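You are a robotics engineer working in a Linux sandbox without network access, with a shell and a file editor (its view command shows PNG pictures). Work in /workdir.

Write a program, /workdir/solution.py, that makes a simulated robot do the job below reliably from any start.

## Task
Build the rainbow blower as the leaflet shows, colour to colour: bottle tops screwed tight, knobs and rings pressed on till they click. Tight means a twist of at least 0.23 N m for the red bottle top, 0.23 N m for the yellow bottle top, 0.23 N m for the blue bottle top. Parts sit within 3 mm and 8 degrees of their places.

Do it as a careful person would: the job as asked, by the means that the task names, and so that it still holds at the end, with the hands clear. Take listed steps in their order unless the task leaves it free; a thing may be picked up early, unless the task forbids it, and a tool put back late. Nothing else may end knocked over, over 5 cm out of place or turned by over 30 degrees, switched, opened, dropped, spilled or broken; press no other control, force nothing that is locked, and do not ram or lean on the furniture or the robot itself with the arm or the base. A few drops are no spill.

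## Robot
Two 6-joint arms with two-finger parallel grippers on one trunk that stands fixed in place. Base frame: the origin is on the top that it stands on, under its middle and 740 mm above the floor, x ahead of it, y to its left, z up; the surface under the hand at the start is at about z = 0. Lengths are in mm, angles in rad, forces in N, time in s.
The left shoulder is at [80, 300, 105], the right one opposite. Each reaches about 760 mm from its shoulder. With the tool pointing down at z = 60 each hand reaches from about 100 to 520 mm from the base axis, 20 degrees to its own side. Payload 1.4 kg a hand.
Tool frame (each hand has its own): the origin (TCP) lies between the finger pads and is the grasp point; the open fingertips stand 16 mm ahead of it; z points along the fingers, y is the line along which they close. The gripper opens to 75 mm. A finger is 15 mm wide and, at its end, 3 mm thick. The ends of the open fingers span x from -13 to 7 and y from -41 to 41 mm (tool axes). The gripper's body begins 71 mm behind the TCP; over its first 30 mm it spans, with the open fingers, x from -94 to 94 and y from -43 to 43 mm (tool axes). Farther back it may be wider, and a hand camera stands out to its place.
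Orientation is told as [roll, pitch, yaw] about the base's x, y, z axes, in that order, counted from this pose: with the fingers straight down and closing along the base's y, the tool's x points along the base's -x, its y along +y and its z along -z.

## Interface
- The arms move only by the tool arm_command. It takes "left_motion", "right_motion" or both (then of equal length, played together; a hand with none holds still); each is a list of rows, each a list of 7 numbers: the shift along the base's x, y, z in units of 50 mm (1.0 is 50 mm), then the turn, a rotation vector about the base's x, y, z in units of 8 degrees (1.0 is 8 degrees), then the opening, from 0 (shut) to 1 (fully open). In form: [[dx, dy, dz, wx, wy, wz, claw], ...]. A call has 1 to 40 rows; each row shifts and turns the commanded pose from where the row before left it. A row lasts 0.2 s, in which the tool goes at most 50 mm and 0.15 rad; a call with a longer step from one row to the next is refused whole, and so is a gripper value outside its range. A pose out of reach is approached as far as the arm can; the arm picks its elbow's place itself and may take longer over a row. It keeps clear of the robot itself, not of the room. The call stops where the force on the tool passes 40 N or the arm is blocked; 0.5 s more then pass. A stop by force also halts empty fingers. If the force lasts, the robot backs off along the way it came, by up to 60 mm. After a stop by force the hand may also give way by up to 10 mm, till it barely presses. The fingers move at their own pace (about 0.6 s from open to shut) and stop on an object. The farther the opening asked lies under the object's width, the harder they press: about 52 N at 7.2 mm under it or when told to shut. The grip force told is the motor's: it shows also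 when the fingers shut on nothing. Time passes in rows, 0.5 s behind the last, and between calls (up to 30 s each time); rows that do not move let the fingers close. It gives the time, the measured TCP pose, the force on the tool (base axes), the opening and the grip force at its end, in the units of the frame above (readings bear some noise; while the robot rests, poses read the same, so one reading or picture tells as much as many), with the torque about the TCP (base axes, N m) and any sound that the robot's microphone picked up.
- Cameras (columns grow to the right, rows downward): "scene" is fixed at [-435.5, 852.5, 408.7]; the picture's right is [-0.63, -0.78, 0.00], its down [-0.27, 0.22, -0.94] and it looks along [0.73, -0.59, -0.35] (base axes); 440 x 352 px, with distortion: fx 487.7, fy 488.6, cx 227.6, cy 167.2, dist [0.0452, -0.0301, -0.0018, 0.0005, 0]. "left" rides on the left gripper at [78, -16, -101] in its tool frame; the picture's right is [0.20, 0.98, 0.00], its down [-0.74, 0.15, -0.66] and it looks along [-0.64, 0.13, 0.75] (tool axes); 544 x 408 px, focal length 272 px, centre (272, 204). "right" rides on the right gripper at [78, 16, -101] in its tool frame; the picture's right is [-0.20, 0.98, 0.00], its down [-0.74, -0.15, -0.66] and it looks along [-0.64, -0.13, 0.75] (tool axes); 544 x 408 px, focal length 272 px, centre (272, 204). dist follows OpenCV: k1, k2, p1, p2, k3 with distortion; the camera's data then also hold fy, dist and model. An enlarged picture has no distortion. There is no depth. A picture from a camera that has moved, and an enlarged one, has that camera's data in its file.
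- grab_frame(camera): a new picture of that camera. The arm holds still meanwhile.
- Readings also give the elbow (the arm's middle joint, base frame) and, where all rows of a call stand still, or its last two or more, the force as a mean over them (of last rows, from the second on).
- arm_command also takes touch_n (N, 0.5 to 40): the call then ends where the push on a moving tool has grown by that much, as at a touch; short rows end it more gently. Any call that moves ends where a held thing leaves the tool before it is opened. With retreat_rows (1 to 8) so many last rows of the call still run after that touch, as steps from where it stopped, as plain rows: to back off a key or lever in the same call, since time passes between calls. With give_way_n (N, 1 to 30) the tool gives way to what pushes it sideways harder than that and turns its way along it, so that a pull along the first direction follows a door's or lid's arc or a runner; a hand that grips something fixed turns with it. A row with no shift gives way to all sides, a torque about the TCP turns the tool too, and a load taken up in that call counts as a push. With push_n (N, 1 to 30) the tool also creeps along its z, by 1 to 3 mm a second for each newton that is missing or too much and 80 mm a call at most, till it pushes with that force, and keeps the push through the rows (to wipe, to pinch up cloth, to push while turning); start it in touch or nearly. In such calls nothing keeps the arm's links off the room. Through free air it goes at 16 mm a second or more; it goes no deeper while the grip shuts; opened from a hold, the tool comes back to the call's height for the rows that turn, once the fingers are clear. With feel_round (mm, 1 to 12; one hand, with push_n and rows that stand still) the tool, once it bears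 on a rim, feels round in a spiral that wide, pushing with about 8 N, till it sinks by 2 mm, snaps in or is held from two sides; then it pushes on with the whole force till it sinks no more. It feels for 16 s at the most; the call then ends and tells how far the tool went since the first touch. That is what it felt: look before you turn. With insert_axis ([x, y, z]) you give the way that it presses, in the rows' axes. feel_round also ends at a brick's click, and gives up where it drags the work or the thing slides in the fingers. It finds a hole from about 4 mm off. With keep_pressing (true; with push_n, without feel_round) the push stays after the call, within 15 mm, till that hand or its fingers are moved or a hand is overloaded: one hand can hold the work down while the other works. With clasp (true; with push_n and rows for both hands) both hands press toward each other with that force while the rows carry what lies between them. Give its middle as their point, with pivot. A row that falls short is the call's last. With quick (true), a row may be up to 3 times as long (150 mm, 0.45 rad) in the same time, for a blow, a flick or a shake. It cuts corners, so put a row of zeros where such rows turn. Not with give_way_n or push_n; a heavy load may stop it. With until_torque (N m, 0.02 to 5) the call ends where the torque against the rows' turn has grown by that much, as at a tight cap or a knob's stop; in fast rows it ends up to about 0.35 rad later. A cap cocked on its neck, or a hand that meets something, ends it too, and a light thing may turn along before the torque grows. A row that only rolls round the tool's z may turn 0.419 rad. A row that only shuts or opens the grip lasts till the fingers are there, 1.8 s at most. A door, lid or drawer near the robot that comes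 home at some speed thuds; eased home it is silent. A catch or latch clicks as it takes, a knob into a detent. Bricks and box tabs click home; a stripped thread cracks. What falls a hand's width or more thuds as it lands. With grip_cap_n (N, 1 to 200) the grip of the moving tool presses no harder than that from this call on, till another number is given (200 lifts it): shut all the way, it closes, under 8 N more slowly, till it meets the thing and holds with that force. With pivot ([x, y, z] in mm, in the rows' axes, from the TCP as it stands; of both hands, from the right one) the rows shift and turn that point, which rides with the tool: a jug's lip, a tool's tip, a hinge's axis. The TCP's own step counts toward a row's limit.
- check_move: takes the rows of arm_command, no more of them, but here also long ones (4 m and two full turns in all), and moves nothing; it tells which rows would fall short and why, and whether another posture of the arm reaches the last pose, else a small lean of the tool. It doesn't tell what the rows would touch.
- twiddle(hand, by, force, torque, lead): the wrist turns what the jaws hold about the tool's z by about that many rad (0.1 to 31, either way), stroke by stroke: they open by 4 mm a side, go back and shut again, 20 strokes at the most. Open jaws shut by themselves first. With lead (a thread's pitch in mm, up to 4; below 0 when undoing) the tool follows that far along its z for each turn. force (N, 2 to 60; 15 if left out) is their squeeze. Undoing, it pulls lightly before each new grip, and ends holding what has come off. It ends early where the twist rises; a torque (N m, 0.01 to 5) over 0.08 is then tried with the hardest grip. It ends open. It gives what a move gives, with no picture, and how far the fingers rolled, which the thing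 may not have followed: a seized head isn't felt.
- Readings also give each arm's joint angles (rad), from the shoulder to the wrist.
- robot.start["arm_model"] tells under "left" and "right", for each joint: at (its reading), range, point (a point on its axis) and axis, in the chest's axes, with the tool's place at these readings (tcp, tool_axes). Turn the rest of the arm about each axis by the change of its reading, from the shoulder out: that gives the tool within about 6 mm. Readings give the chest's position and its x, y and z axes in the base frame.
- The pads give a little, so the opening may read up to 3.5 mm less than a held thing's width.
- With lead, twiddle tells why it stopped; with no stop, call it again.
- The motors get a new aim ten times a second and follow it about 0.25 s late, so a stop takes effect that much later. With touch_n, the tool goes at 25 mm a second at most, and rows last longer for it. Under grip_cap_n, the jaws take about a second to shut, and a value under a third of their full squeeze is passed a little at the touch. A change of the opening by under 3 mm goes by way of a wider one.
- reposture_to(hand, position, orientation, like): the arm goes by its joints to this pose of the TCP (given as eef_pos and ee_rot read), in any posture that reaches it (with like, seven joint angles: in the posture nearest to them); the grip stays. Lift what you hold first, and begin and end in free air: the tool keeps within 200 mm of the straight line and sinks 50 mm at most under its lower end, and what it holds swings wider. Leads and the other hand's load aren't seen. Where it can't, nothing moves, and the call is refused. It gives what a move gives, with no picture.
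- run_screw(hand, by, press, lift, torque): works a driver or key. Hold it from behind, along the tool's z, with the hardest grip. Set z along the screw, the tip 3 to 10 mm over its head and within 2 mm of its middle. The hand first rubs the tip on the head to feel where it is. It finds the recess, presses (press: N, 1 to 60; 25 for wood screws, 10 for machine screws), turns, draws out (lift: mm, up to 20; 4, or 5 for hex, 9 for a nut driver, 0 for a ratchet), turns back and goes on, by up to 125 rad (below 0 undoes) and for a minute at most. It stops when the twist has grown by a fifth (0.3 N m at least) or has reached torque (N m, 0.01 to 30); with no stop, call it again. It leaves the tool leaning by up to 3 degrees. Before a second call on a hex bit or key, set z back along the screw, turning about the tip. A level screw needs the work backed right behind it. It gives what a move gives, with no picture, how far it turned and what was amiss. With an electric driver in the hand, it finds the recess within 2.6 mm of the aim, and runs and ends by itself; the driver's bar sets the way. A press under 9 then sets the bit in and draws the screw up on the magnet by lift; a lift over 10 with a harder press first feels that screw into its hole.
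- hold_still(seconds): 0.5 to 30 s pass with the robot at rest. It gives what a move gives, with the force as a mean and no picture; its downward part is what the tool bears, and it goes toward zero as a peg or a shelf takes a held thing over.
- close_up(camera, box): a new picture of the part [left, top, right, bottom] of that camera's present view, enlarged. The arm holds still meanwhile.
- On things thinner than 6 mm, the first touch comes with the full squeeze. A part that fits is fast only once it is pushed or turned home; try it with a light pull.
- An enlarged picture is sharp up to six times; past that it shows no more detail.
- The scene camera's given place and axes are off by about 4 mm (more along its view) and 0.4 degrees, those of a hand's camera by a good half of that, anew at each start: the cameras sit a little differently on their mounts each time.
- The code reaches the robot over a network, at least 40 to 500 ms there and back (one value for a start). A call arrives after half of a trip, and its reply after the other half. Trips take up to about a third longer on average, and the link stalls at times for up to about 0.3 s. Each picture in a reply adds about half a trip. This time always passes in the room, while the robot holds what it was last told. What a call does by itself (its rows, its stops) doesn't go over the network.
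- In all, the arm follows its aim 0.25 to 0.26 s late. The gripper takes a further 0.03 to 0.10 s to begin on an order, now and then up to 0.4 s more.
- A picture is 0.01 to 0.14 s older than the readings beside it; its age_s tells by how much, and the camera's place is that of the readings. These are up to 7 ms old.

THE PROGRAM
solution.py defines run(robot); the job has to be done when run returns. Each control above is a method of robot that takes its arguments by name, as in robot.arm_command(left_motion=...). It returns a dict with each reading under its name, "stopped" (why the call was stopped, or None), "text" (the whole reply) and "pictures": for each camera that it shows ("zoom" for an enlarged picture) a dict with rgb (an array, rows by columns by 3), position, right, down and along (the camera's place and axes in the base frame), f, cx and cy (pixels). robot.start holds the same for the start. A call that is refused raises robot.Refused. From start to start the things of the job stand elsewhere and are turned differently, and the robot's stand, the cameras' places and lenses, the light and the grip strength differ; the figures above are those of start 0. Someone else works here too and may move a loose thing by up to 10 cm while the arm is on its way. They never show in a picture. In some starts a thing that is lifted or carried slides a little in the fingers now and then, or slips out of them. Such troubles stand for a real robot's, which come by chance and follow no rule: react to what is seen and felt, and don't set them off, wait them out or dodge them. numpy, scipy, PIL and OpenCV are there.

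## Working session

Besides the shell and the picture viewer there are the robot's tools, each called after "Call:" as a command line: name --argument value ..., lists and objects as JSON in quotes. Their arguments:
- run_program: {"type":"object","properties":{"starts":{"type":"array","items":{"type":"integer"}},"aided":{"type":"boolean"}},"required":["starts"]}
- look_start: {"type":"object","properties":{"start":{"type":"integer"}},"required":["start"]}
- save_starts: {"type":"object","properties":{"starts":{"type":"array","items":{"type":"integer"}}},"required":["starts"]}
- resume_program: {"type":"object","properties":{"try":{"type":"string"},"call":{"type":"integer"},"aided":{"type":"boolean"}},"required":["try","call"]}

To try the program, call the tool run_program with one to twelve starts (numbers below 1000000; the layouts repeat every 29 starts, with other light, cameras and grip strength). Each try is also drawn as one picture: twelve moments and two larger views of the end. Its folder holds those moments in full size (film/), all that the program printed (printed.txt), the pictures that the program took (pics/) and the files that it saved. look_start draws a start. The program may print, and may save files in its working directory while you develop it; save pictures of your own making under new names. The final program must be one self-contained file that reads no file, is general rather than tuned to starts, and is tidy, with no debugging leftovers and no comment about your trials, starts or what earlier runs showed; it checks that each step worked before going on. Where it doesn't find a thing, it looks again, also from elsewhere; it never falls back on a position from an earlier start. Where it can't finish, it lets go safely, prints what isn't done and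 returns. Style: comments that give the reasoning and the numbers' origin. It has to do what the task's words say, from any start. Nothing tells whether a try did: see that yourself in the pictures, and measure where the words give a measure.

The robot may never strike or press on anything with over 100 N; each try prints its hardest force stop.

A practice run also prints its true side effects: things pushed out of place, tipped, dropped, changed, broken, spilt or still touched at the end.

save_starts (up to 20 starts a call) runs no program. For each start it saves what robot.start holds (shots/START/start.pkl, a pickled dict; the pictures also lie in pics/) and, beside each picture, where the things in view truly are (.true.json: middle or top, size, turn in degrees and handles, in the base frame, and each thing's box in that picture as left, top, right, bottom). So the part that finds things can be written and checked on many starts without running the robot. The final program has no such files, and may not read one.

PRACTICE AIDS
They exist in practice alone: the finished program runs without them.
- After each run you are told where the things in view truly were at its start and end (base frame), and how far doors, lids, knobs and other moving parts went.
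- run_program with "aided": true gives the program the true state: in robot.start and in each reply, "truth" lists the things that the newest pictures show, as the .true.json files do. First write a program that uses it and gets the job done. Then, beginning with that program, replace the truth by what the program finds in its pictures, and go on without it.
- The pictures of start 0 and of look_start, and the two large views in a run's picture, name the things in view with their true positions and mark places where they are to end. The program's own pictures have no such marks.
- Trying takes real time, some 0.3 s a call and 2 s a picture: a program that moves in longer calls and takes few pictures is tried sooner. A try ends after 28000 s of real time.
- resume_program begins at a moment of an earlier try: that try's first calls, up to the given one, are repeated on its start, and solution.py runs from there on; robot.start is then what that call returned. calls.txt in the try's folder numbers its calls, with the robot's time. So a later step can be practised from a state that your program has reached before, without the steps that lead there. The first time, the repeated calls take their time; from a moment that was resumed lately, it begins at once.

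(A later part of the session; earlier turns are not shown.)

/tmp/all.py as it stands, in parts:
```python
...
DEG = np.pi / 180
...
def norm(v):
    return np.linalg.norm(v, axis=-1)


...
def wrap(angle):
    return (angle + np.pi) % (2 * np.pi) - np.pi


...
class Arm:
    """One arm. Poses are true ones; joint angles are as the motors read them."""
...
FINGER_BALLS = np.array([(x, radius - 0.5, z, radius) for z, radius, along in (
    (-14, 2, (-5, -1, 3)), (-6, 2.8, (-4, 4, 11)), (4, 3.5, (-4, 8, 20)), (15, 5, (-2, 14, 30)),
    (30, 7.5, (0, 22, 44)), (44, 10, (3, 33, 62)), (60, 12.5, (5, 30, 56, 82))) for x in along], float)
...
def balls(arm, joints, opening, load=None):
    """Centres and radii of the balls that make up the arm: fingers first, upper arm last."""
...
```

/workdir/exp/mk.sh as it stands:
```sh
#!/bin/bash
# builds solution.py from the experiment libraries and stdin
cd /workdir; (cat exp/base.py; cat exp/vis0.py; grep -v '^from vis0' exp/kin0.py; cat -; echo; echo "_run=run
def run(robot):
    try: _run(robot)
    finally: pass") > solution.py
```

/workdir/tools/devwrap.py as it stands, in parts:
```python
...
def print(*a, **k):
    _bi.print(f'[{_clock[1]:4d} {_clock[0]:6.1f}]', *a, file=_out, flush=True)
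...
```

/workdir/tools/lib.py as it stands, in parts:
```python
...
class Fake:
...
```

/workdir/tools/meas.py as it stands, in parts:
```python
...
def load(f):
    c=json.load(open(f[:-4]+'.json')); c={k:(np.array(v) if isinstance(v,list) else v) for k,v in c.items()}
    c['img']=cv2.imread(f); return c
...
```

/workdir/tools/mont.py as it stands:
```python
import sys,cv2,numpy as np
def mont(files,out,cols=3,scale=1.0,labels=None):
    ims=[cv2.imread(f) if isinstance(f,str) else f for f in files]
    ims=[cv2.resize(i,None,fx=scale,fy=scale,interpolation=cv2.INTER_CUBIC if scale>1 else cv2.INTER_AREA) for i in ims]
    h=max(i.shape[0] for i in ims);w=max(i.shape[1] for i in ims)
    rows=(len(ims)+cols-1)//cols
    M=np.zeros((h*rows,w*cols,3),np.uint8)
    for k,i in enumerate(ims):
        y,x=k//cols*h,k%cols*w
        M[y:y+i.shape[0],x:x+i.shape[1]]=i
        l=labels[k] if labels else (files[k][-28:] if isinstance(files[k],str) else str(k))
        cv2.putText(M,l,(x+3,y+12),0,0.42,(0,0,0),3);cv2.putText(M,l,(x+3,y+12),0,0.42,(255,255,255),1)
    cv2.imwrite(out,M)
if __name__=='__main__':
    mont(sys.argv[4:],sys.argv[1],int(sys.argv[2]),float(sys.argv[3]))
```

View /workdir/view/a.png

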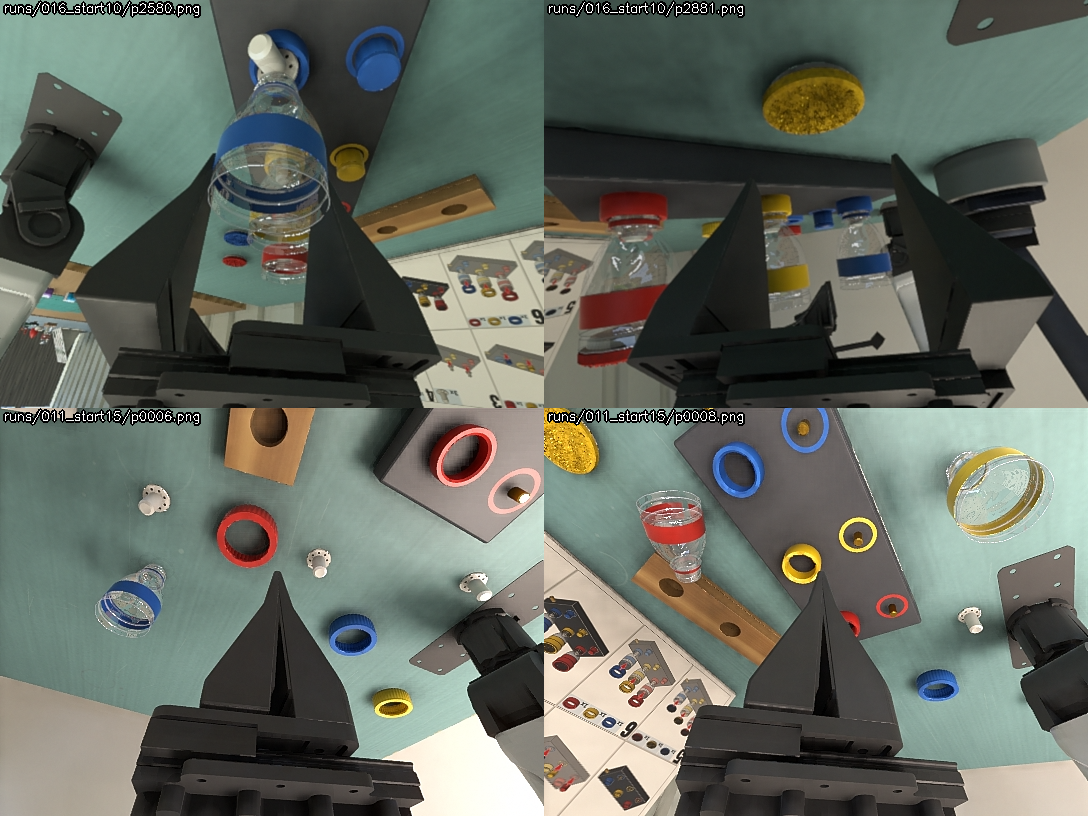

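```bash
cd /workdir; cat > /tmp/t.py <<'E'
exec(open('/workdir/tools/lib.py').read())
P=[json.loads(l) for l in open('/workdir/runs/017_start15/probe.jsonl')]
s=pickle.load(open('/workdir/runs/017_start15/start.pkl','rb'));arm=Arm(Fake(s),'left')
ok=np.array(['every' in p['t'] for p in P]);Q=np.array([p['q'] for p in P])
B=[balls(arm,np.array([p['q']]),p['op']) for p in P];C=np.array([b[0][0] for b in B]);r=B[0][1]
nf=2*len(FINGER_BALLS);own=len(r)-13
G=dict(tips=np.r_[0:9,nf//2:nf//2+9],fing=np.r_[9:nf//2,nf//2+9:nf],body=np.arange(nf,nf+9),motor=np.arange(nf+9,own-2),cam=np.arange(own-2,own),wrist=np.arange(own,own+2))
rad=norm(C[...,:2]-[60,300])-r
rad=np.where(C[...,2]-r<150,rad,999)
D={k:rad[:,v].min(1) for k,v in G.items()}
for k in G:
    oth=np.min([D[j] for j in G if j!=k and (k!='tips' or j!='fing')],0);m=oth>(68 if k!='tips' else 60)
    print(k,'min ok',np.sort(D[k][ok])[:5].round(),'| alone: ok',np.sort(D[k][ok&m])[:6].round(),'bad',np.sort(D[k][~ok&m&(D[k]<76)])[::-1][:22].round())
d=np.min(list(D.values()),0)
for lo in range(40,76,4): m=(d>=lo)&(d<lo+4);print(lo,m.sum(),ok[m].sum())
# in the swinging frame: where is the nearest ball for the bad ones far out
i=rad.argmin(1);N=C[np.arange(len(C)),i]-[60,300,0];ang=np.arctan2(N[:,1],N[:,0])
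for j in np.argsort(-d*~ok)[:25]: print(round(d[j]),i[j],'z',round(N[j,2]),'ang',round(ang[j]/DEG),'rel',round(wrap(ang[j]-Q[j,0])/DEG),Q[j].round(1),P[j]['t'][73:110])
E
python3 /tmp/t.py
```

```text
tips min ok [76. 78. 79. 80. 82.] | alone: ok [76. 78. 89. 92. 92. 96.] bad [75. 75. 75. 75. 75. 74. 74. 74. 74. 73. 73. 73. 73. 72. 72. 72. 71. 71. 70. 69. 69. 67.]
fing min ok [62. 62. 64. 67. 68.] | alone: ok [68. 70. 74. 74. 76. 77.] bad [76. 75. 75. 75. 75. 75. 74. 74. 74. 74. 74. 73. 73. 73. 72. 72. 72. 72. 72. 71. 71. 71.]
body min ok [58. 60. 63. 63. 70.] | alone: ok [63. 72. 72. 73. 80. 82.] bad [75. 73. 73. 73. 73. 73. 72. 72. 72. 71. 70. 70. 70. 70. 70. 70. 68. 68. 68. 68. 68. 67.]
motor min ok [75. 80. 81. 82. 88.] | alone: ok [ 75.  82.  94.  97.  99. 106.] bad []
cam min ok [33. 35. 38. 38. 38.] | alone: ok [35. 38. 40. 47. 47. 49.] bad [72. 71. 68. 64. 63. 62. 61. 61. 60. 59. 58. 57. 57. 56. 55. 55. 55. 54. 54. 53. 53. 52.]
wrist min ok [27. 38. 46. 49. 49.] | alone: ok [69. 74. 75. 77. 79. 79.] bad []
40 39 4
44 55 4
48 58 9
52 43 17
56 47 15
60 55 17
64 54 17
68 55 29
72 30 14
110 66 z 154 ang -94 rel 0 [-1.6 -0.2  2.3  1.2  0.  -0.1] body; short by 5.0 mm and 0.0 rad; no
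108 66 z 153 ang -98 rel 0 [-1.7 -0.3  2.4  1.2  0.  -0.2] body; short by 13.0 mm and 0.0 rad; n
107 66 z 150 ang 84 rel -180 [-1.7 -0.5  2.4  1.2  0.   0.1] body; short by 7.0 mm and 0.0 rad; no
96 66 z 153 ang -73 rel 0 [-1.3 -0.3  2.4  1.2  0.  -0.1] body; short by 31.0 mm and 0.0 rad; n
95 66 z 149 ang 91 rel -180 [-1.5 -0.5  2.4  1.2  0.   0.2] body; short by 6.0 mm and 0.0 rad; no
91 66 z 154 ang 1 rel 0 [ 0.  -0.2  2.4  1.2  0.  -0.1] body; short by 28.0 mm and 0.0 rad; n
87 66 z 154 ang -99 rel 0 [-1.7 -0.2  2.4  1.2  0.1 -0.4] body; short by 24.0 mm and 0.0 rad; n
86 66 z 150 ang -167 rel 180 [ 0.2 -0.5  2.4  1.2  0.  -0. ] body; short by 53.0 mm and 0.0 rad; n
86 66 z 152 ang -55 rel 0 [-1.  -0.4  2.4  1.2  0.  -0.1] body; short by 59.0 mm and 0.0 rad; n
74 66 z 148 ang 72 rel 180 [-1.9 -0.5  2.6  1.   0.5  1.5] body; short by 49.0 mm and 0.0 rad; n
73 66 z 144 ang -104 rel 180 [ 1.3 -0.7  2.5  1.2  0.4  1.3] body; short by 25.0 mm and 0.0 rad; n
73 66 z 150 ang -64 rel -180 [ 2.  -0.4  2.6  1.1 -0.7 -1.8] body; short by 35.0 mm and 0.0 rad; n
73 66 z 155 ang -49 rel 0 [-0.9 -0.   2.5  1.1 -0.3  0.6] body; short by 54.0 mm and 0.0 rad; n
73 66 z 148 ang -172 rel -180 [ 0.1 -0.5  2.8  0.8 -0.4  1.7] 's body; short by 9.0 mm and 0.087 ra
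73 66 z 147 ang -169 rel 180 [ 0.2 -0.6  2.5  1.2 -0.1  1.2] body; short by 34.0 mm and 0.0 rad; n
73 66 z 148 ang 170 rel -180 [-0.2 -0.6  2.6  1.   0.2 -1.9] body; short by 24.0 mm and 0.0 rad; n
73 66 z 146 ang -156 rel -180 [ 0.4 -0.6  2.5  1.3  0.1 -1.5] body; short by 26.0 mm and 0.0 rad; n
73 66 z 143 ang -164 rel 180 [ 0.3 -0.7  2.6  1.1 -0.5 -1.2] body; short by 43.0 mm and 0.0 rad; n
72 66 z 146 ang -63 rel 180 [ 2.  -0.6  2.5  1.2 -0.   1.8] body; short by 34.0 mm and 0.0 rad; n
72 66 z 149 ang -106 rel 180 [ 1.3 -0.5  2.6  1.1  0.2  1.6] body; short by 52.0 mm and 0.0 rad; n
72 66 z 148 ang -89 rel -180 [ 1.6 -0.5  2.5  1.1  0.2  1.6] body; short by 35.0 mm and 0.0 rad; n
72 66 z 155 ang -101 rel 0 [-1.8 -0.1  2.3  1.1  0.  -0.4] body; short by 30.0 mm and 0.0 rad; n
72 66 z 148 ang 95 rel -180 [-1.5 -0.5  2.5  1.1 -0.1 -1. ] body; short by 25.0 mm and 0.0 rad; n
72 66 z 148 ang 123 rel 180 [-1.  -0.5  2.6  1.1  0.   1.1] body; short by 60.0 mm and 0.0 rad; n
72 66 z 148 ang 96 rel -180 [-1.5 -0.5  2.5  1.2 -0.1 -1.4] body; short by 26.0 mm and 0.0 rad; n
```

```bash
cd /workdir && wc -l src/*.py && ls tools exp runs && cat tools/mk.sh && cat src/00_head.py src/10_kin.py
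```

```text
   108 src/00_head.py
    54 src/10_kin.py
   186 src/20_arm.py
   122 src/30_things.py
   412 src/40_vision.py
   380 src/50_world.py
   189 src/60_plan.py
   574 src/70_build.py
  2025 total
exp:
base.py
bot.py
bot2.py
dims.py
e1.py
e2.py
fric.py
kin0.py
mk.sh
selfc.py
stiff.py
stiff2.py
surv.py
truecal.py
vis0.py

runs:
002_start1
003_start6
004_start0
005_start0
007_start6
008_start1
008_start2
008_start3
009_start0
010_start0
011_start0
011_start10
011_start12
011_start15
011_start2
011_start21
011_start3
011_start4
011_start7
011_start8
012_start0
012_start10
012_start12
013_start10
013_start12
013_start3
014_start10
014_start12
014_start3
015_start0
015_start10
015_start12
015_start3
016_solution.py
016_start10
016_start12
017_start15

tools:
devwrap.py
fake.py
layout.py
lib.py
meas.py
mk.sh
mont.py
rp.py
seg.sh
sub.py
#!/bin/bash
# dev build: modules (+ optional experiment file) + logging wrapper
cd /workdir; cat src/*.py $1 tools/devwrap.py > solution.py; python3 -c "import ast;ast.parse(open('solution.py').read())"; wc -l solution.py
"""Builds the rainbow blower: knobs, check valves, bottle tops, terry pads, clamp rings.

The joint readings put a hand several millimetres and degrees beside its true place, while the
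parts fit within about one millimetre. So the program
  1. looks over the table with both hand cameras, fits a shape model to every part it sees, and
     works out each arm's reading errors from how these sightings agree (World);
  2. fetches the parts in the leaflet's order along paths checked against that map (Planner);
  3. measures the held part and its seat in one and the same picture, where the arm's errors
     cancel, joins them by feel, and looks again to confirm the result (Builder).

Lengths are in mm and angles in rad. A pose is a 4 x 4 matrix. The "hand frame" is the tool frame
turned over: origin at the TCP, z up the fingers, y along their closing line, x away from the
camera. A hand that points straight down and looks ahead therefore has the base's axes.
"""
from collections import Counter, namedtuple

import cv2
import numpy as np
from scipy.sparse.csgraph import dijkstra
from scipy.spatial.transform import Rotation

X, Y, Z = 0, 1, 2
DEG = np.pi / 180
TURNS = np.arange(0, 360, 7.5) * DEG       # once round, in the steps that the searches take


class Trouble(Exception):
    """A step didn't work; the text says what was seen or felt."""


# ---------------------------------------------------------------------------------------------
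# Poses
# ---------------------------------------------------------------------------------------------

def norm(v):
    return np.linalg.norm(v, axis=-1)


def unit(v):
    v = np.asarray(v, float)
    return v / np.maximum(norm(v), 1e-12)[..., None]


def shift(x=0., y=0., z=0.):
    """The pose (or stack of poses) that only shifts."""
    x, y, z = np.broadcast_arrays(x, y, z)
    pose = np.tile(np.eye(4), x.shape + (1, 1))
    pose[..., X, 3], pose[..., Y, 3], pose[..., Z, 3] = x, y, z
    return pose


def about(axis, angle):
    """The pose (or stack of poses) that only turns about X, Y or Z."""
    angle = np.asarray(angle, float)
    i, j = (axis + 1) % 3, (axis + 2) % 3
    pose = np.tile(np.eye(4), angle.shape + (1, 1))
    pose[..., i, i] = pose[..., j, j] = np.cos(angle)
    pose[..., j, i] = np.sin(angle)
    pose[..., i, j] = -np.sin(angle)
    return pose


def make_pose(axes, place):
    pose = np.eye(4)
    pose[:3, :3], pose[:3, 3] = Rotation.from_matrix(axes).as_matrix(), place
    return pose


def inverse(pose):
    return np.linalg.inv(pose)


def apply(pose, points):
    return points @ np.swapaxes(pose[..., :3, :3], -1, -2) + (
        pose[:3, 3] if pose.ndim == 2 else pose[..., None, :3, 3])


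def gap(start, end):
    """Shift and rotation vector, in the outer axes, that take one pose to another."""
    turn = Rotation.from_matrix(end[..., :3, :3] @ np.swapaxes(start[..., :3, :3], -1, -2))
    return np.concatenate([end[..., :3, 3] - start[..., :3, 3], turn.as_rotvec()], -1)


def nudge(pose, step):
    """The opposite of gap: the pose after such a shift and turn."""
    turned = Rotation.from_rotvec(step[3:]).as_matrix() @ pose[:3, :3]
    return make_pose(turned, pose[:3, 3] + step[:3])


def with_axis(pose, axis):
    """The pose after the least turn that lays its z along the axis."""
    normal = np.cross(pose[:3, Z], axis)
    angle = np.arctan2(norm(normal), pose[:3, Z] @ axis)
    return nudge(pose, np.r_[0, 0, 0, unit(normal) * angle])


def tilt(pose):
    return np.arccos(np.clip(pose[Z, Z], -1, 1))


def heading(pose):
    return np.arctan2(pose[..., Y, X], pose[..., X, X])


def wrap(angle):
    return (angle + np.pi) % (2 * np.pi) - np.pi


# ---------------------------------------------------------------------------------------------
# The arm's geometry (link lengths and joint ranges as in robot.start["arm_model"])
# ---------------------------------------------------------------------------------------------

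FOOT = {'left': np.array([60., 300., 0.]), 'right': np.array([60., -300., 0.])}
SHOULDER_OUT, SHOULDER_UP, UPPER_ARM, FOREARM, WRIST_DROP = 20., 105., 264., 252.2, 74.
FOREARM_KINK = 0.2402                     # between the elbow's reading and the forearm's line
WRIST = np.array([44., 0., 166.3])        # where the last two axes meet, in the hand frame
JOINT_LOW = np.array([-2.5, -1.536, 0.035, -1.536, -1.536, -2.059])
JOINT_HIGH = np.array([2.5, 2.059, 3.054, 1.536, 1.536, 2.059])
TOOL_TO_HAND = np.diag([-1., 1., -1., 1.])
FULL_OPENING = 75.


def links(side, q):
    """Poses of upper arm, forearm, both wrist links and hand for joint angles q[..., 6]."""
    upper = (shift(*FOOT[side]) @ about(Z, q[..., 0]) @ shift(SHOULDER_OUT, 0, SHOULDER_UP)
             @ about(Y, q[..., 1]))
    fore = upper @ shift(z=UPPER_ARM) @ about(Y, q[..., 2] - FOREARM_KINK)
    pitch = fore @ shift(z=FOREARM) @ about(Y, q[..., 3] + FOREARM_KINK - np.pi)
    yaw = pitch @ shift(z=-WRIST_DROP) @ about(X, q[..., 4])
    return upper, fore, pitch, yaw, yaw @ about(Z, q[..., 5]) @ shift(*-WRIST)


def hand_pose(side, q):
    return links(side, q)[-1]


def joints_for(side, pose):
    """Joint angles (elbow up) for hand poses; not a number where the wrist is out of reach."""
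    wrist = pose[..., :3, :3] @ WRIST + pose[..., :3, 3] - FOOT[side]
    swing = np.arctan2(wrist[..., Y], wrist[..., X])
    rest = about(Z, -swing) @ pose
    pitch = np.arctan2(rest[..., X, Z], rest[..., Z, Z])
    yaw = -np.arcsin(np.clip(rest[..., Y, Z], -1, 1))
    roll = np.arctan2(rest[..., Y, X], rest[..., Y, Y])
    out = norm(wrist[..., :2]) + WRIST_DROP * np.sin(pitch) - SHOULDER_OUT
    up = wrist[..., Z] + WRIST_DROP * np.cos(pitch) - SHOULDER_UP
    cosine = (out ** 2 + up ** 2 - UPPER_ARM ** 2 - FOREARM ** 2) / (2 * UPPER_ARM * FOREARM)
    bend = np.arccos(np.where(abs(cosine) < 1, cosine, np.nan))
    shoulder = np.arctan2(out, up) - np.arctan2(FOREARM * np.sin(bend),
                                                UPPER_ARM + FOREARM * np.cos(bend))
    elbow = bend + FOREARM_KINK
    return np.stack([swing, shoulder, elbow, pitch + np.pi - shoulder - elbow, yaw, roll], -1)


def joint_room(q):
    """How far the tightest joint is from its limit; negative for a pose out of reach.

    A nearly straight elbow counts as a limit too, as small shifts need large turns there."""
    room = np.minimum(q - JOINT_LOW, JOINT_HIGH - q).min(-1)
    return np.nan_to_num(np.minimum(room, q[..., 2] - FOREARM_KINK - 0.3), nan=-1.)
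```

```bash
cd /workdir && cat src/20_arm.py src/30_things.py
```

```text
# ---------------------------------------------------------------------------------------------
# Moving an arm
# ---------------------------------------------------------------------------------------------

# What is unknown about an arm, and its likely size: six joint offsets (most in the wrist), the sag
# of shoulder and elbow, the shift and tilt of the arm's frame, the shift and turn of the camera.
ERROR_SIZE = np.r_[np.array([0.5, 0.8, 0.8, 4, 2, 2, 0.5, 0.3]) * DEG, 1.5, 1.5, 2.5, 0.3 * DEG, 1 * DEG,
                   0.6, 0.6, 0.6, [0.25 * DEG] * 3]
HOME = np.array([0., 0.45, 1.3, 1.39, 0., 0.])    # joints near which the TCP's place reads true
# Friction keeps a joint about this far behind its command, on the side that it came from.
FRICTION_LAG = np.array([2.5, 6., 5., 3., 3., 3.]) / 1000
ROW_SHIFT, ROW_TURN, MOST_ROWS = 50., 8 * DEG, 40       # units and limit of arm_command


def camera_pose(picture):
    return make_pose(np.array([picture[k] for k in ('right', 'down', 'along')]).T,
                     picture['position'])


class Arm:
    """One arm. Poses are true ones; joint angles are as the motors read them."""

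    def __init__(self, robot, side):
        self.robot, self.side = robot, side
        model = robot.start['arm_model'][side]
        hand = make_pose(np.array(model['tool_axes']).T, model['tcp']) @ TOOL_TO_HAND
        camera = camera_pose(robot.start['pictures'][side])
        self.mount = self.told_mount = inverse(shift(z=SHOULDER_UP) @ hand) @ camera
        self.set_error(np.zeros(len(ERROR_SIZE)))
        self.held = None                   # the Thing in the fingers ...
        self.grasp = None                  # ... and its pose in the hand frame
        self.claw = 1.                     # the opening asked for, as arm_command takes it
        self.heard = ''                    # the sounds during its moves
        self.take_readings(robot.start)
        self.forget_command()

    def take_readings(self, reply):
        self.reply = reply
        axes = Rotation.from_euler('xyz', reply[self.side + '_ee_rot']).as_matrix()
        self.read = joints_for(self.side, make_pose(axes, reply[self.side + '_eef_pos']))
        self.opening = reply[self.side + '_opening']
        self.force, self.torque = (np.array(reply[f'{self.side}_{name}']) for name in ('force', 'torque'))

    def forget_command(self):
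        """After a stop, or a call that steers by itself, the robot goes on from where it is."""
        self.command = self.read.copy()
        self.ways = np.zeros(6)            # the sense in which each joint was last driven

    @staticmethod
    def true_joints(read, error):
        fore = np.sin(read[..., 1] + read[..., 2] - FOREARM_KINK)
        sag = np.stack([error[..., 6] * (np.sin(read[..., 1]) + fore - 1.4),
                        error[..., 7] * (fore - 1)], -1)
        return read + error[..., :6] + sag @ np.eye(6)[1:3]

    def true_frame(self, error):
        """The pose that takes the arm's own frame to the base frame."""
        read = hand_pose(self.side, HOME)[:3, 3] + error[..., 8:11]
        true = hand_pose(self.side, self.true_joints(HOME, error))[..., :3, 3]
        return shift(*read.T) @ about(X, error[..., 11]) @ about(Y, error[..., 12]) @ shift(*-true.T)

    def true_mount(self, error):
        return (shift(*error[..., 13:16].T) @ about(X, error[..., 16]) @ about(Y, error[..., 17])
                @ about(Z, error[..., 18]) @ self.mount)

    def set_error(self, error):
        self.error, self.frame = error, self.true_frame(error)

    def links_at(self, read):
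        return [self.frame @ link for link in links(self.side, self.true_joints(read, self.error))]

    def pose_at(self, read):
        return self.links_at(read)[-1]

    def joints_at(self, pose):
        """What the joints read when the hand truly has that pose."""
        true = joints_for(self.side, inverse(self.frame) @ pose)
        near = true - self.error[:6]
        return near + true - self.true_joints(near, self.error)

    @property
    def pose(self):
        return self.pose_at(self.read)

    def camera(self, read, error):
        return (self.true_frame(error) @ hand_pose(self.side, self.true_joints(read, error))
                @ self.true_mount(error))

    def play(self, commands, rest=0, **options):
        """Sends joint commands as rows, split where too long for one, then rest rows that stand still."""
        ends = [self.command, *commands]
        commands = [self.command] + [row for a, b in zip(ends, ends[1:]) for row in self.rows_between(a, b)]
        commands = np.array(commands + commands[-1:] * max(rest, 2 - len(commands)))
        for first in range(0, len(commands) - 1, MOST_ROWS):
            part = commands[first:first + MOST_ROWS + 1]
            poses = hand_pose(self.side, part)
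            steps = gap(poses[:-1], poses[1:]) / np.repeat([ROW_SHIFT, ROW_TURN], 3)
            rows = [step + [self.claw] for step in steps.tolist()]
            try:
                self.take_readings(self.robot.arm_command(**{self.side + '_motion': rows}, **options))
            except self.robot.Refused as refusal:
                raise Trouble(f'a move was refused: {refusal}') from refusal
            self.heard += str(self.reply.get('heard') or '')
            stop = self.reply['stopped'] or ''
            if stop or 'feel_round' in options:
                self.forget_command()
                if 'torque grew' in stop or ('feel_round' in options and 'left the tool' not in stop):
                    break
                raise Trouble(f'the {self.side} arm {stop}')
            self.command = part[-1].copy()
            for command in part:
                driven = abs(self.command - command) > FRICTION_LAG
                self.ways[driven] = np.sign(self.command - command)[driven]
        return self.reply

    def rows_between(self, start, end):
        """Joint commands along a straight line in joint space, a safe tenth under a row's limits."""
        fine = hand_pose(self.side, np.linspace(start, end, 9))
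        steps = gap(fine[:-1], fine[1:])
        count = 8 * max(norm(steps[:, :3]).max() / 45, norm(steps[:, 3:]).max() / 0.135)
        return list(np.linspace(start, end, int(count) + 2)[1:])

    def travel(self, corners):
        """A free move through corners in joint space; it ends a few millimetres off."""
        self.play(np.repeat(corners, 2, axis=0))       # a row's pause keeps each corner from being cut
        if abs(self.command - self.read).max() > 0.06:  # far beyond friction: a row has fallen short
            self.forget_command()

    def follow(self, path, rest=1, **options):
        """Takes the joints through those readings; one that turns back gets its lag on top."""
        if not np.isfinite(path).all():
            raise Trouble(f'the {self.side} arm would have to go beyond its reach')
        commands, ways, mark = [], self.ways.copy(), self.read.copy()
        for joints in path:
            driven = abs(joints - mark) > FRICTION_LAG / 2
            ways[driven], mark[driven] = np.sign(joints - mark)[driven], joints[driven]
            commands.append(self.command + joints - self.read + (ways - self.ways) * FRICTION_LAG)
        return self.play(np.clip(commands, JOINT_LOW, JOINT_HIGH), rest, **options)

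    def glide(self, pose, speed=60., rest=1, **options):
        """A straight move of the hand."""
        start, step = self.pose, gap(self.pose, pose)
        count = int(max(norm(step[:3]) / (0.2 * speed), norm(step[3:]) / 0.1)) + 1
        path = self.joints_at(np.array([nudge(start, step * k / count) for k in range(1, count + 1)]))
        return self.follow(path, rest, **options)

    def trim(self, point, aim, within):
        """Brings a point of the hand straight above or below the aim.

        Only the wrist is used: the large joints stick and slip by about 2 mm of the hand's way,
        the wrist's by a third of that, and the half degree of tilt doesn't matter."""
        trials = np.vstack([np.zeros(6), np.eye(6)[3:5] / 100])
        for _ in range(3):
            here, *there = apply(self.pose_at(self.read + trials), point[None])[:, 0, :2]
            note('trim', aim[:2] - here)
            if norm(aim[:2] - here) < within:
                break
            self.follow([self.read + np.linalg.solve((there - here).T, aim[:2] - here) @ trials[1:]])

    def settle(self, pose, point, within, height_within=1.5):
        """Comes down to a pose, where the joints lag alike each time, and trims it for a point."""
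        aim = apply(pose, point)
        for last in (False, False, False, True):
            self.glide(pose)
            miss = aim - apply(self.pose, point)
            note('settle', miss)
            if last or (abs(miss[Z]) < height_within and norm(miss[:2]) < 4):
                break
            if miss[Z] > 0:
                self.glide(shift(z=7) @ pose)
        self.trim(point, aim, within)
        if norm(aim - apply(self.pose, point)) > 3 + max(within, height_within):
            raise Trouble(f'the {self.side} hand is held up short of its aim')

    def press(self, depth):
        """Lowers the command alone; against something firm each mm adds about 0.9 N."""
        aim = self.joints_at(shift(z=-depth) @ self.pose_at(self.command))
        if not np.isfinite(aim).all():
            raise Trouble(f'the {self.side} arm would have to go beyond its reach')
        self.play(np.linspace(self.command, aim, int(abs(depth) / 5) + 2)[1:], rest=3)

    def set_fingers(self, width, **options):
        self.claw = float(np.clip(width / FULL_OPENING, 0, 1))
        return self.play([], rest=2, **options)


# ---------------------------------------------------------------------------------------------
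# The kit (sizes measured in enlarged pictures of the parts)
# ---------------------------------------------------------------------------------------------

RED, YELLOW, BLUE, WHITE = range(4)
COLOUR_NAMES = ('red', 'yellow', 'blue', 'white')
OWN, DULL, UNSURE, NOTHING = -1, -2, -3, -4     # the thing's colour; none of these; either; air

# A shape is a stack of tubes: inner radius, outer radius, foot, top, colour. Its origin is the
# middle of its foot as it stands in the leaflet. Of a bottle top only the band is drawn, the rest
# is clear; the band's inside is washed out by the plastic, and a valve's upright side mirrors the
# mat, so their colours are unsure.
SHAPES = {
    'knob': [(0, 11.35, 0.5, 15.8, OWN), (0, 11.9, 15.8, 18.2, OWN), (0, 11.2, 18.2, 19.2, OWN)],
    'valve': [(0, 13.3, 0, 2.1, UNSURE), (7.5, 13.3, 2.1, 2.3, OWN), (0, 7, 2.3, 25.7, UNSURE),
              (0, 7, 25.7, 25.9, OWN), (0, 5.6, 25.9, 27.7, OWN)],
    'bottle': [(26.3, 26.4, 54.3, 70.9, OWN), (26.1, 26.3, 54.3, 70.9, UNSURE)],
    'pad': [(0, 23, 0, 7.4, DULL), (0, 26.1, 7.4, 10.2, OWN)],
    'ring': [(26.8, 29.4, 0.5, 2, OWN), (26.8, 30.05, 2, 19.1, OWN), (22.7, 30, 19.1, 20.1, OWN)],
    'socket': [(14.05, 18.25, 0, 12.7, OWN), (14.7, 18.3, 12.7, 13.5, OWN)],
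    'spindle': [(13.3, 17.05, 0, 0.2, OWN), (0, 4, 0, 12, UNSURE)],
}
COLLAR = (12.5, 13.5, 11.6, 14.2)          # the thin coloured ring on a bottle top's neck
# The whole body as a stack of drums (radius, foot, top): what it rests on, what to keep clear of.
BODIES = {'knob': [(12, 0, 20)], 'valve': [(13.5, 0, 2.3), (7, 2.3, 28)],
          'bottle': [(14.5, 0, 24), (21, 24, 42), (26.5, 42, 84)],
          'pad': [(23, 0, 7.4), (26, 7.4, 13)], 'ring': [(30.25, 0, 21)]}
BULK = {kind: np.max(drums, axis=0)[::2] for kind, drums in BODIES.items()}     # radius and height
KINDS = tuple(BODIES)                      # in the leaflet's order
COLOURS = (RED, YELLOW, BLUE)
# The air box's origin is on the table under the yellow socket; x runs from red to blue.
BOX_TOP, SOCKET_PITCH, SPINDLE_ROW = 32., 95., -59.
BOX_MIDDLE, BOX_HALF = (0., -22., 16.), (135., 60., 16.)


def on_box(fitting, colour):
    """Where that colour's 'socket' or 'spindle' stands on the box."""
    return shift((colour - YELLOW) * SOCKET_PITCH, SPINDLE_ROW * (fitting == 'spindle'), BOX_TOP)


def tubes_of(kind, colour, place=(0, 0, 0)):
    x, y, z = place
    return [(x, y, inner, outer, foot + z, top + z, colour if shade == OWN else shade)
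            for inner, outer, foot, top, shade in SHAPES[kind]]


class Thing:
    def __init__(self, kind, colour, pose):
        self.kind, self.colour, self.pose = kind, colour, pose
        self.seat = None                   # once on the box: its pose there
        self.fast = False                  # pressed or screwed home
        if kind == 'box':
            tubes = [(x, BOX_MIDDLE[Y], 0, BOX_HALF[Y], 0, BOX_TOP - 0.3, DULL) for x in (-75, 0, 75)]
            for fitting in ('socket', 'spindle'):
                for hue in COLOURS:
                    tubes += tubes_of(fitting, hue, on_box(fitting, hue)[:3, 3])
        else:
            tubes = tubes_of(kind, colour)
        self.tubes = np.array(tubes, float)
        self.radius = (norm(self.tubes[:, :2]) + self.tubes[:, 3]).max()
        painted = self.tubes[self.tubes[:, 6] >= 0]
        self.paint_height = painted[painted[:, 3].argmax(), 4:6].mean()

    def __str__(self):
        words = {'knob': 'knob', 'valve': 'check valve', 'bottle': 'bottle top',
                 'pad': 'terry pad', 'ring': 'clamp ring', 'box': 'air box'}
        shade = '' if self.colour in (None, WHITE) else COLOUR_NAMES[self.colour] + ' '
        return shade + words.get(self.kind, self.kind)

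    def at(self, pose):
        return Thing(self.kind, self.colour, pose)

    @property
    def place(self):
        return self.pose[:3, 3]

    @property
    def paint_middle(self):
        return self.place + self.pose[:3, Z] * self.paint_height

    @property
    def middle(self):
        return self.place + self.pose[:3, Z] * BULK[self.kind][1] / 2

    @property
    def lowest(self):
        angle = tilt(self.pose)
        return self.place[Z] + min(z * np.cos(angle) - radius * np.sin(angle)
                                   for radius, *ends in BODIES[self.kind] for z in ends)

    def lying(self, angle, towards, place):
        """Its pose when tipped by that angle towards a heading, resting on a place under its middle."""
        tipped = self.at(about(Z, towards) @ about(Y, angle))
        return shift(*place - np.r_[tipped.middle[:2], tipped.lowest]) @ tipped.pose

    def meet(self, eye, rays):
        """For each ray from the eye: how far it runs to the thing (or inf), and the colour there."""
        eye, rays = (eye - self.place) @ self.pose[:3, :3], rays @ self.pose[:3, :3]
        x, y, inner, outer, foot, top, _ = self.tubes.T[:, :, None]
        rise = np.where(abs(rays[:, Z]) < 1e-9, 1e-9, rays[:, Z])
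        enter, leave = np.sort([(foot - eye[Z]) / rise, (top - eye[Z]) / rise], axis=0)
        dx, dy, flat = eye[X] - x, eye[Y] - y, rays[:, X] ** 2 + rays[:, Y] ** 2 + 1e-12
        closest = -(dx * rays[:, X] + dy * rays[:, Y]) / flat
        miss = dx ** 2 + dy ** 2 - closest ** 2 * flat
        wall, bore = (np.sqrt(np.maximum(r ** 2 - miss, 0) / flat) for r in (outer, inner))
        run = np.maximum(enter, closest - wall)
        run = np.where(abs(run - closest) < bore, closest + bore, run)
        run = np.where((wall > 0) & (run <= np.minimum(leave, closest + wall)) & (run > 0), run, np.inf)
        return run.min(0), self.tubes[run.argmin(0), 6].astype(int)


def cast(things, eye, rays):
    """For each ray: depth, colour and index of the first thing that it meets."""
    depth, colour = np.full(len(rays), np.inf), np.full(len(rays), NOTHING)
    owner = np.full(len(rays), -1)
    for index, thing in enumerate(things):
        run, shade = thing.meet(eye, rays)
        first = run < depth
        depth[first], colour[first], owner[first] = run[first], shade[first], index
    return depth, colour, owner
```

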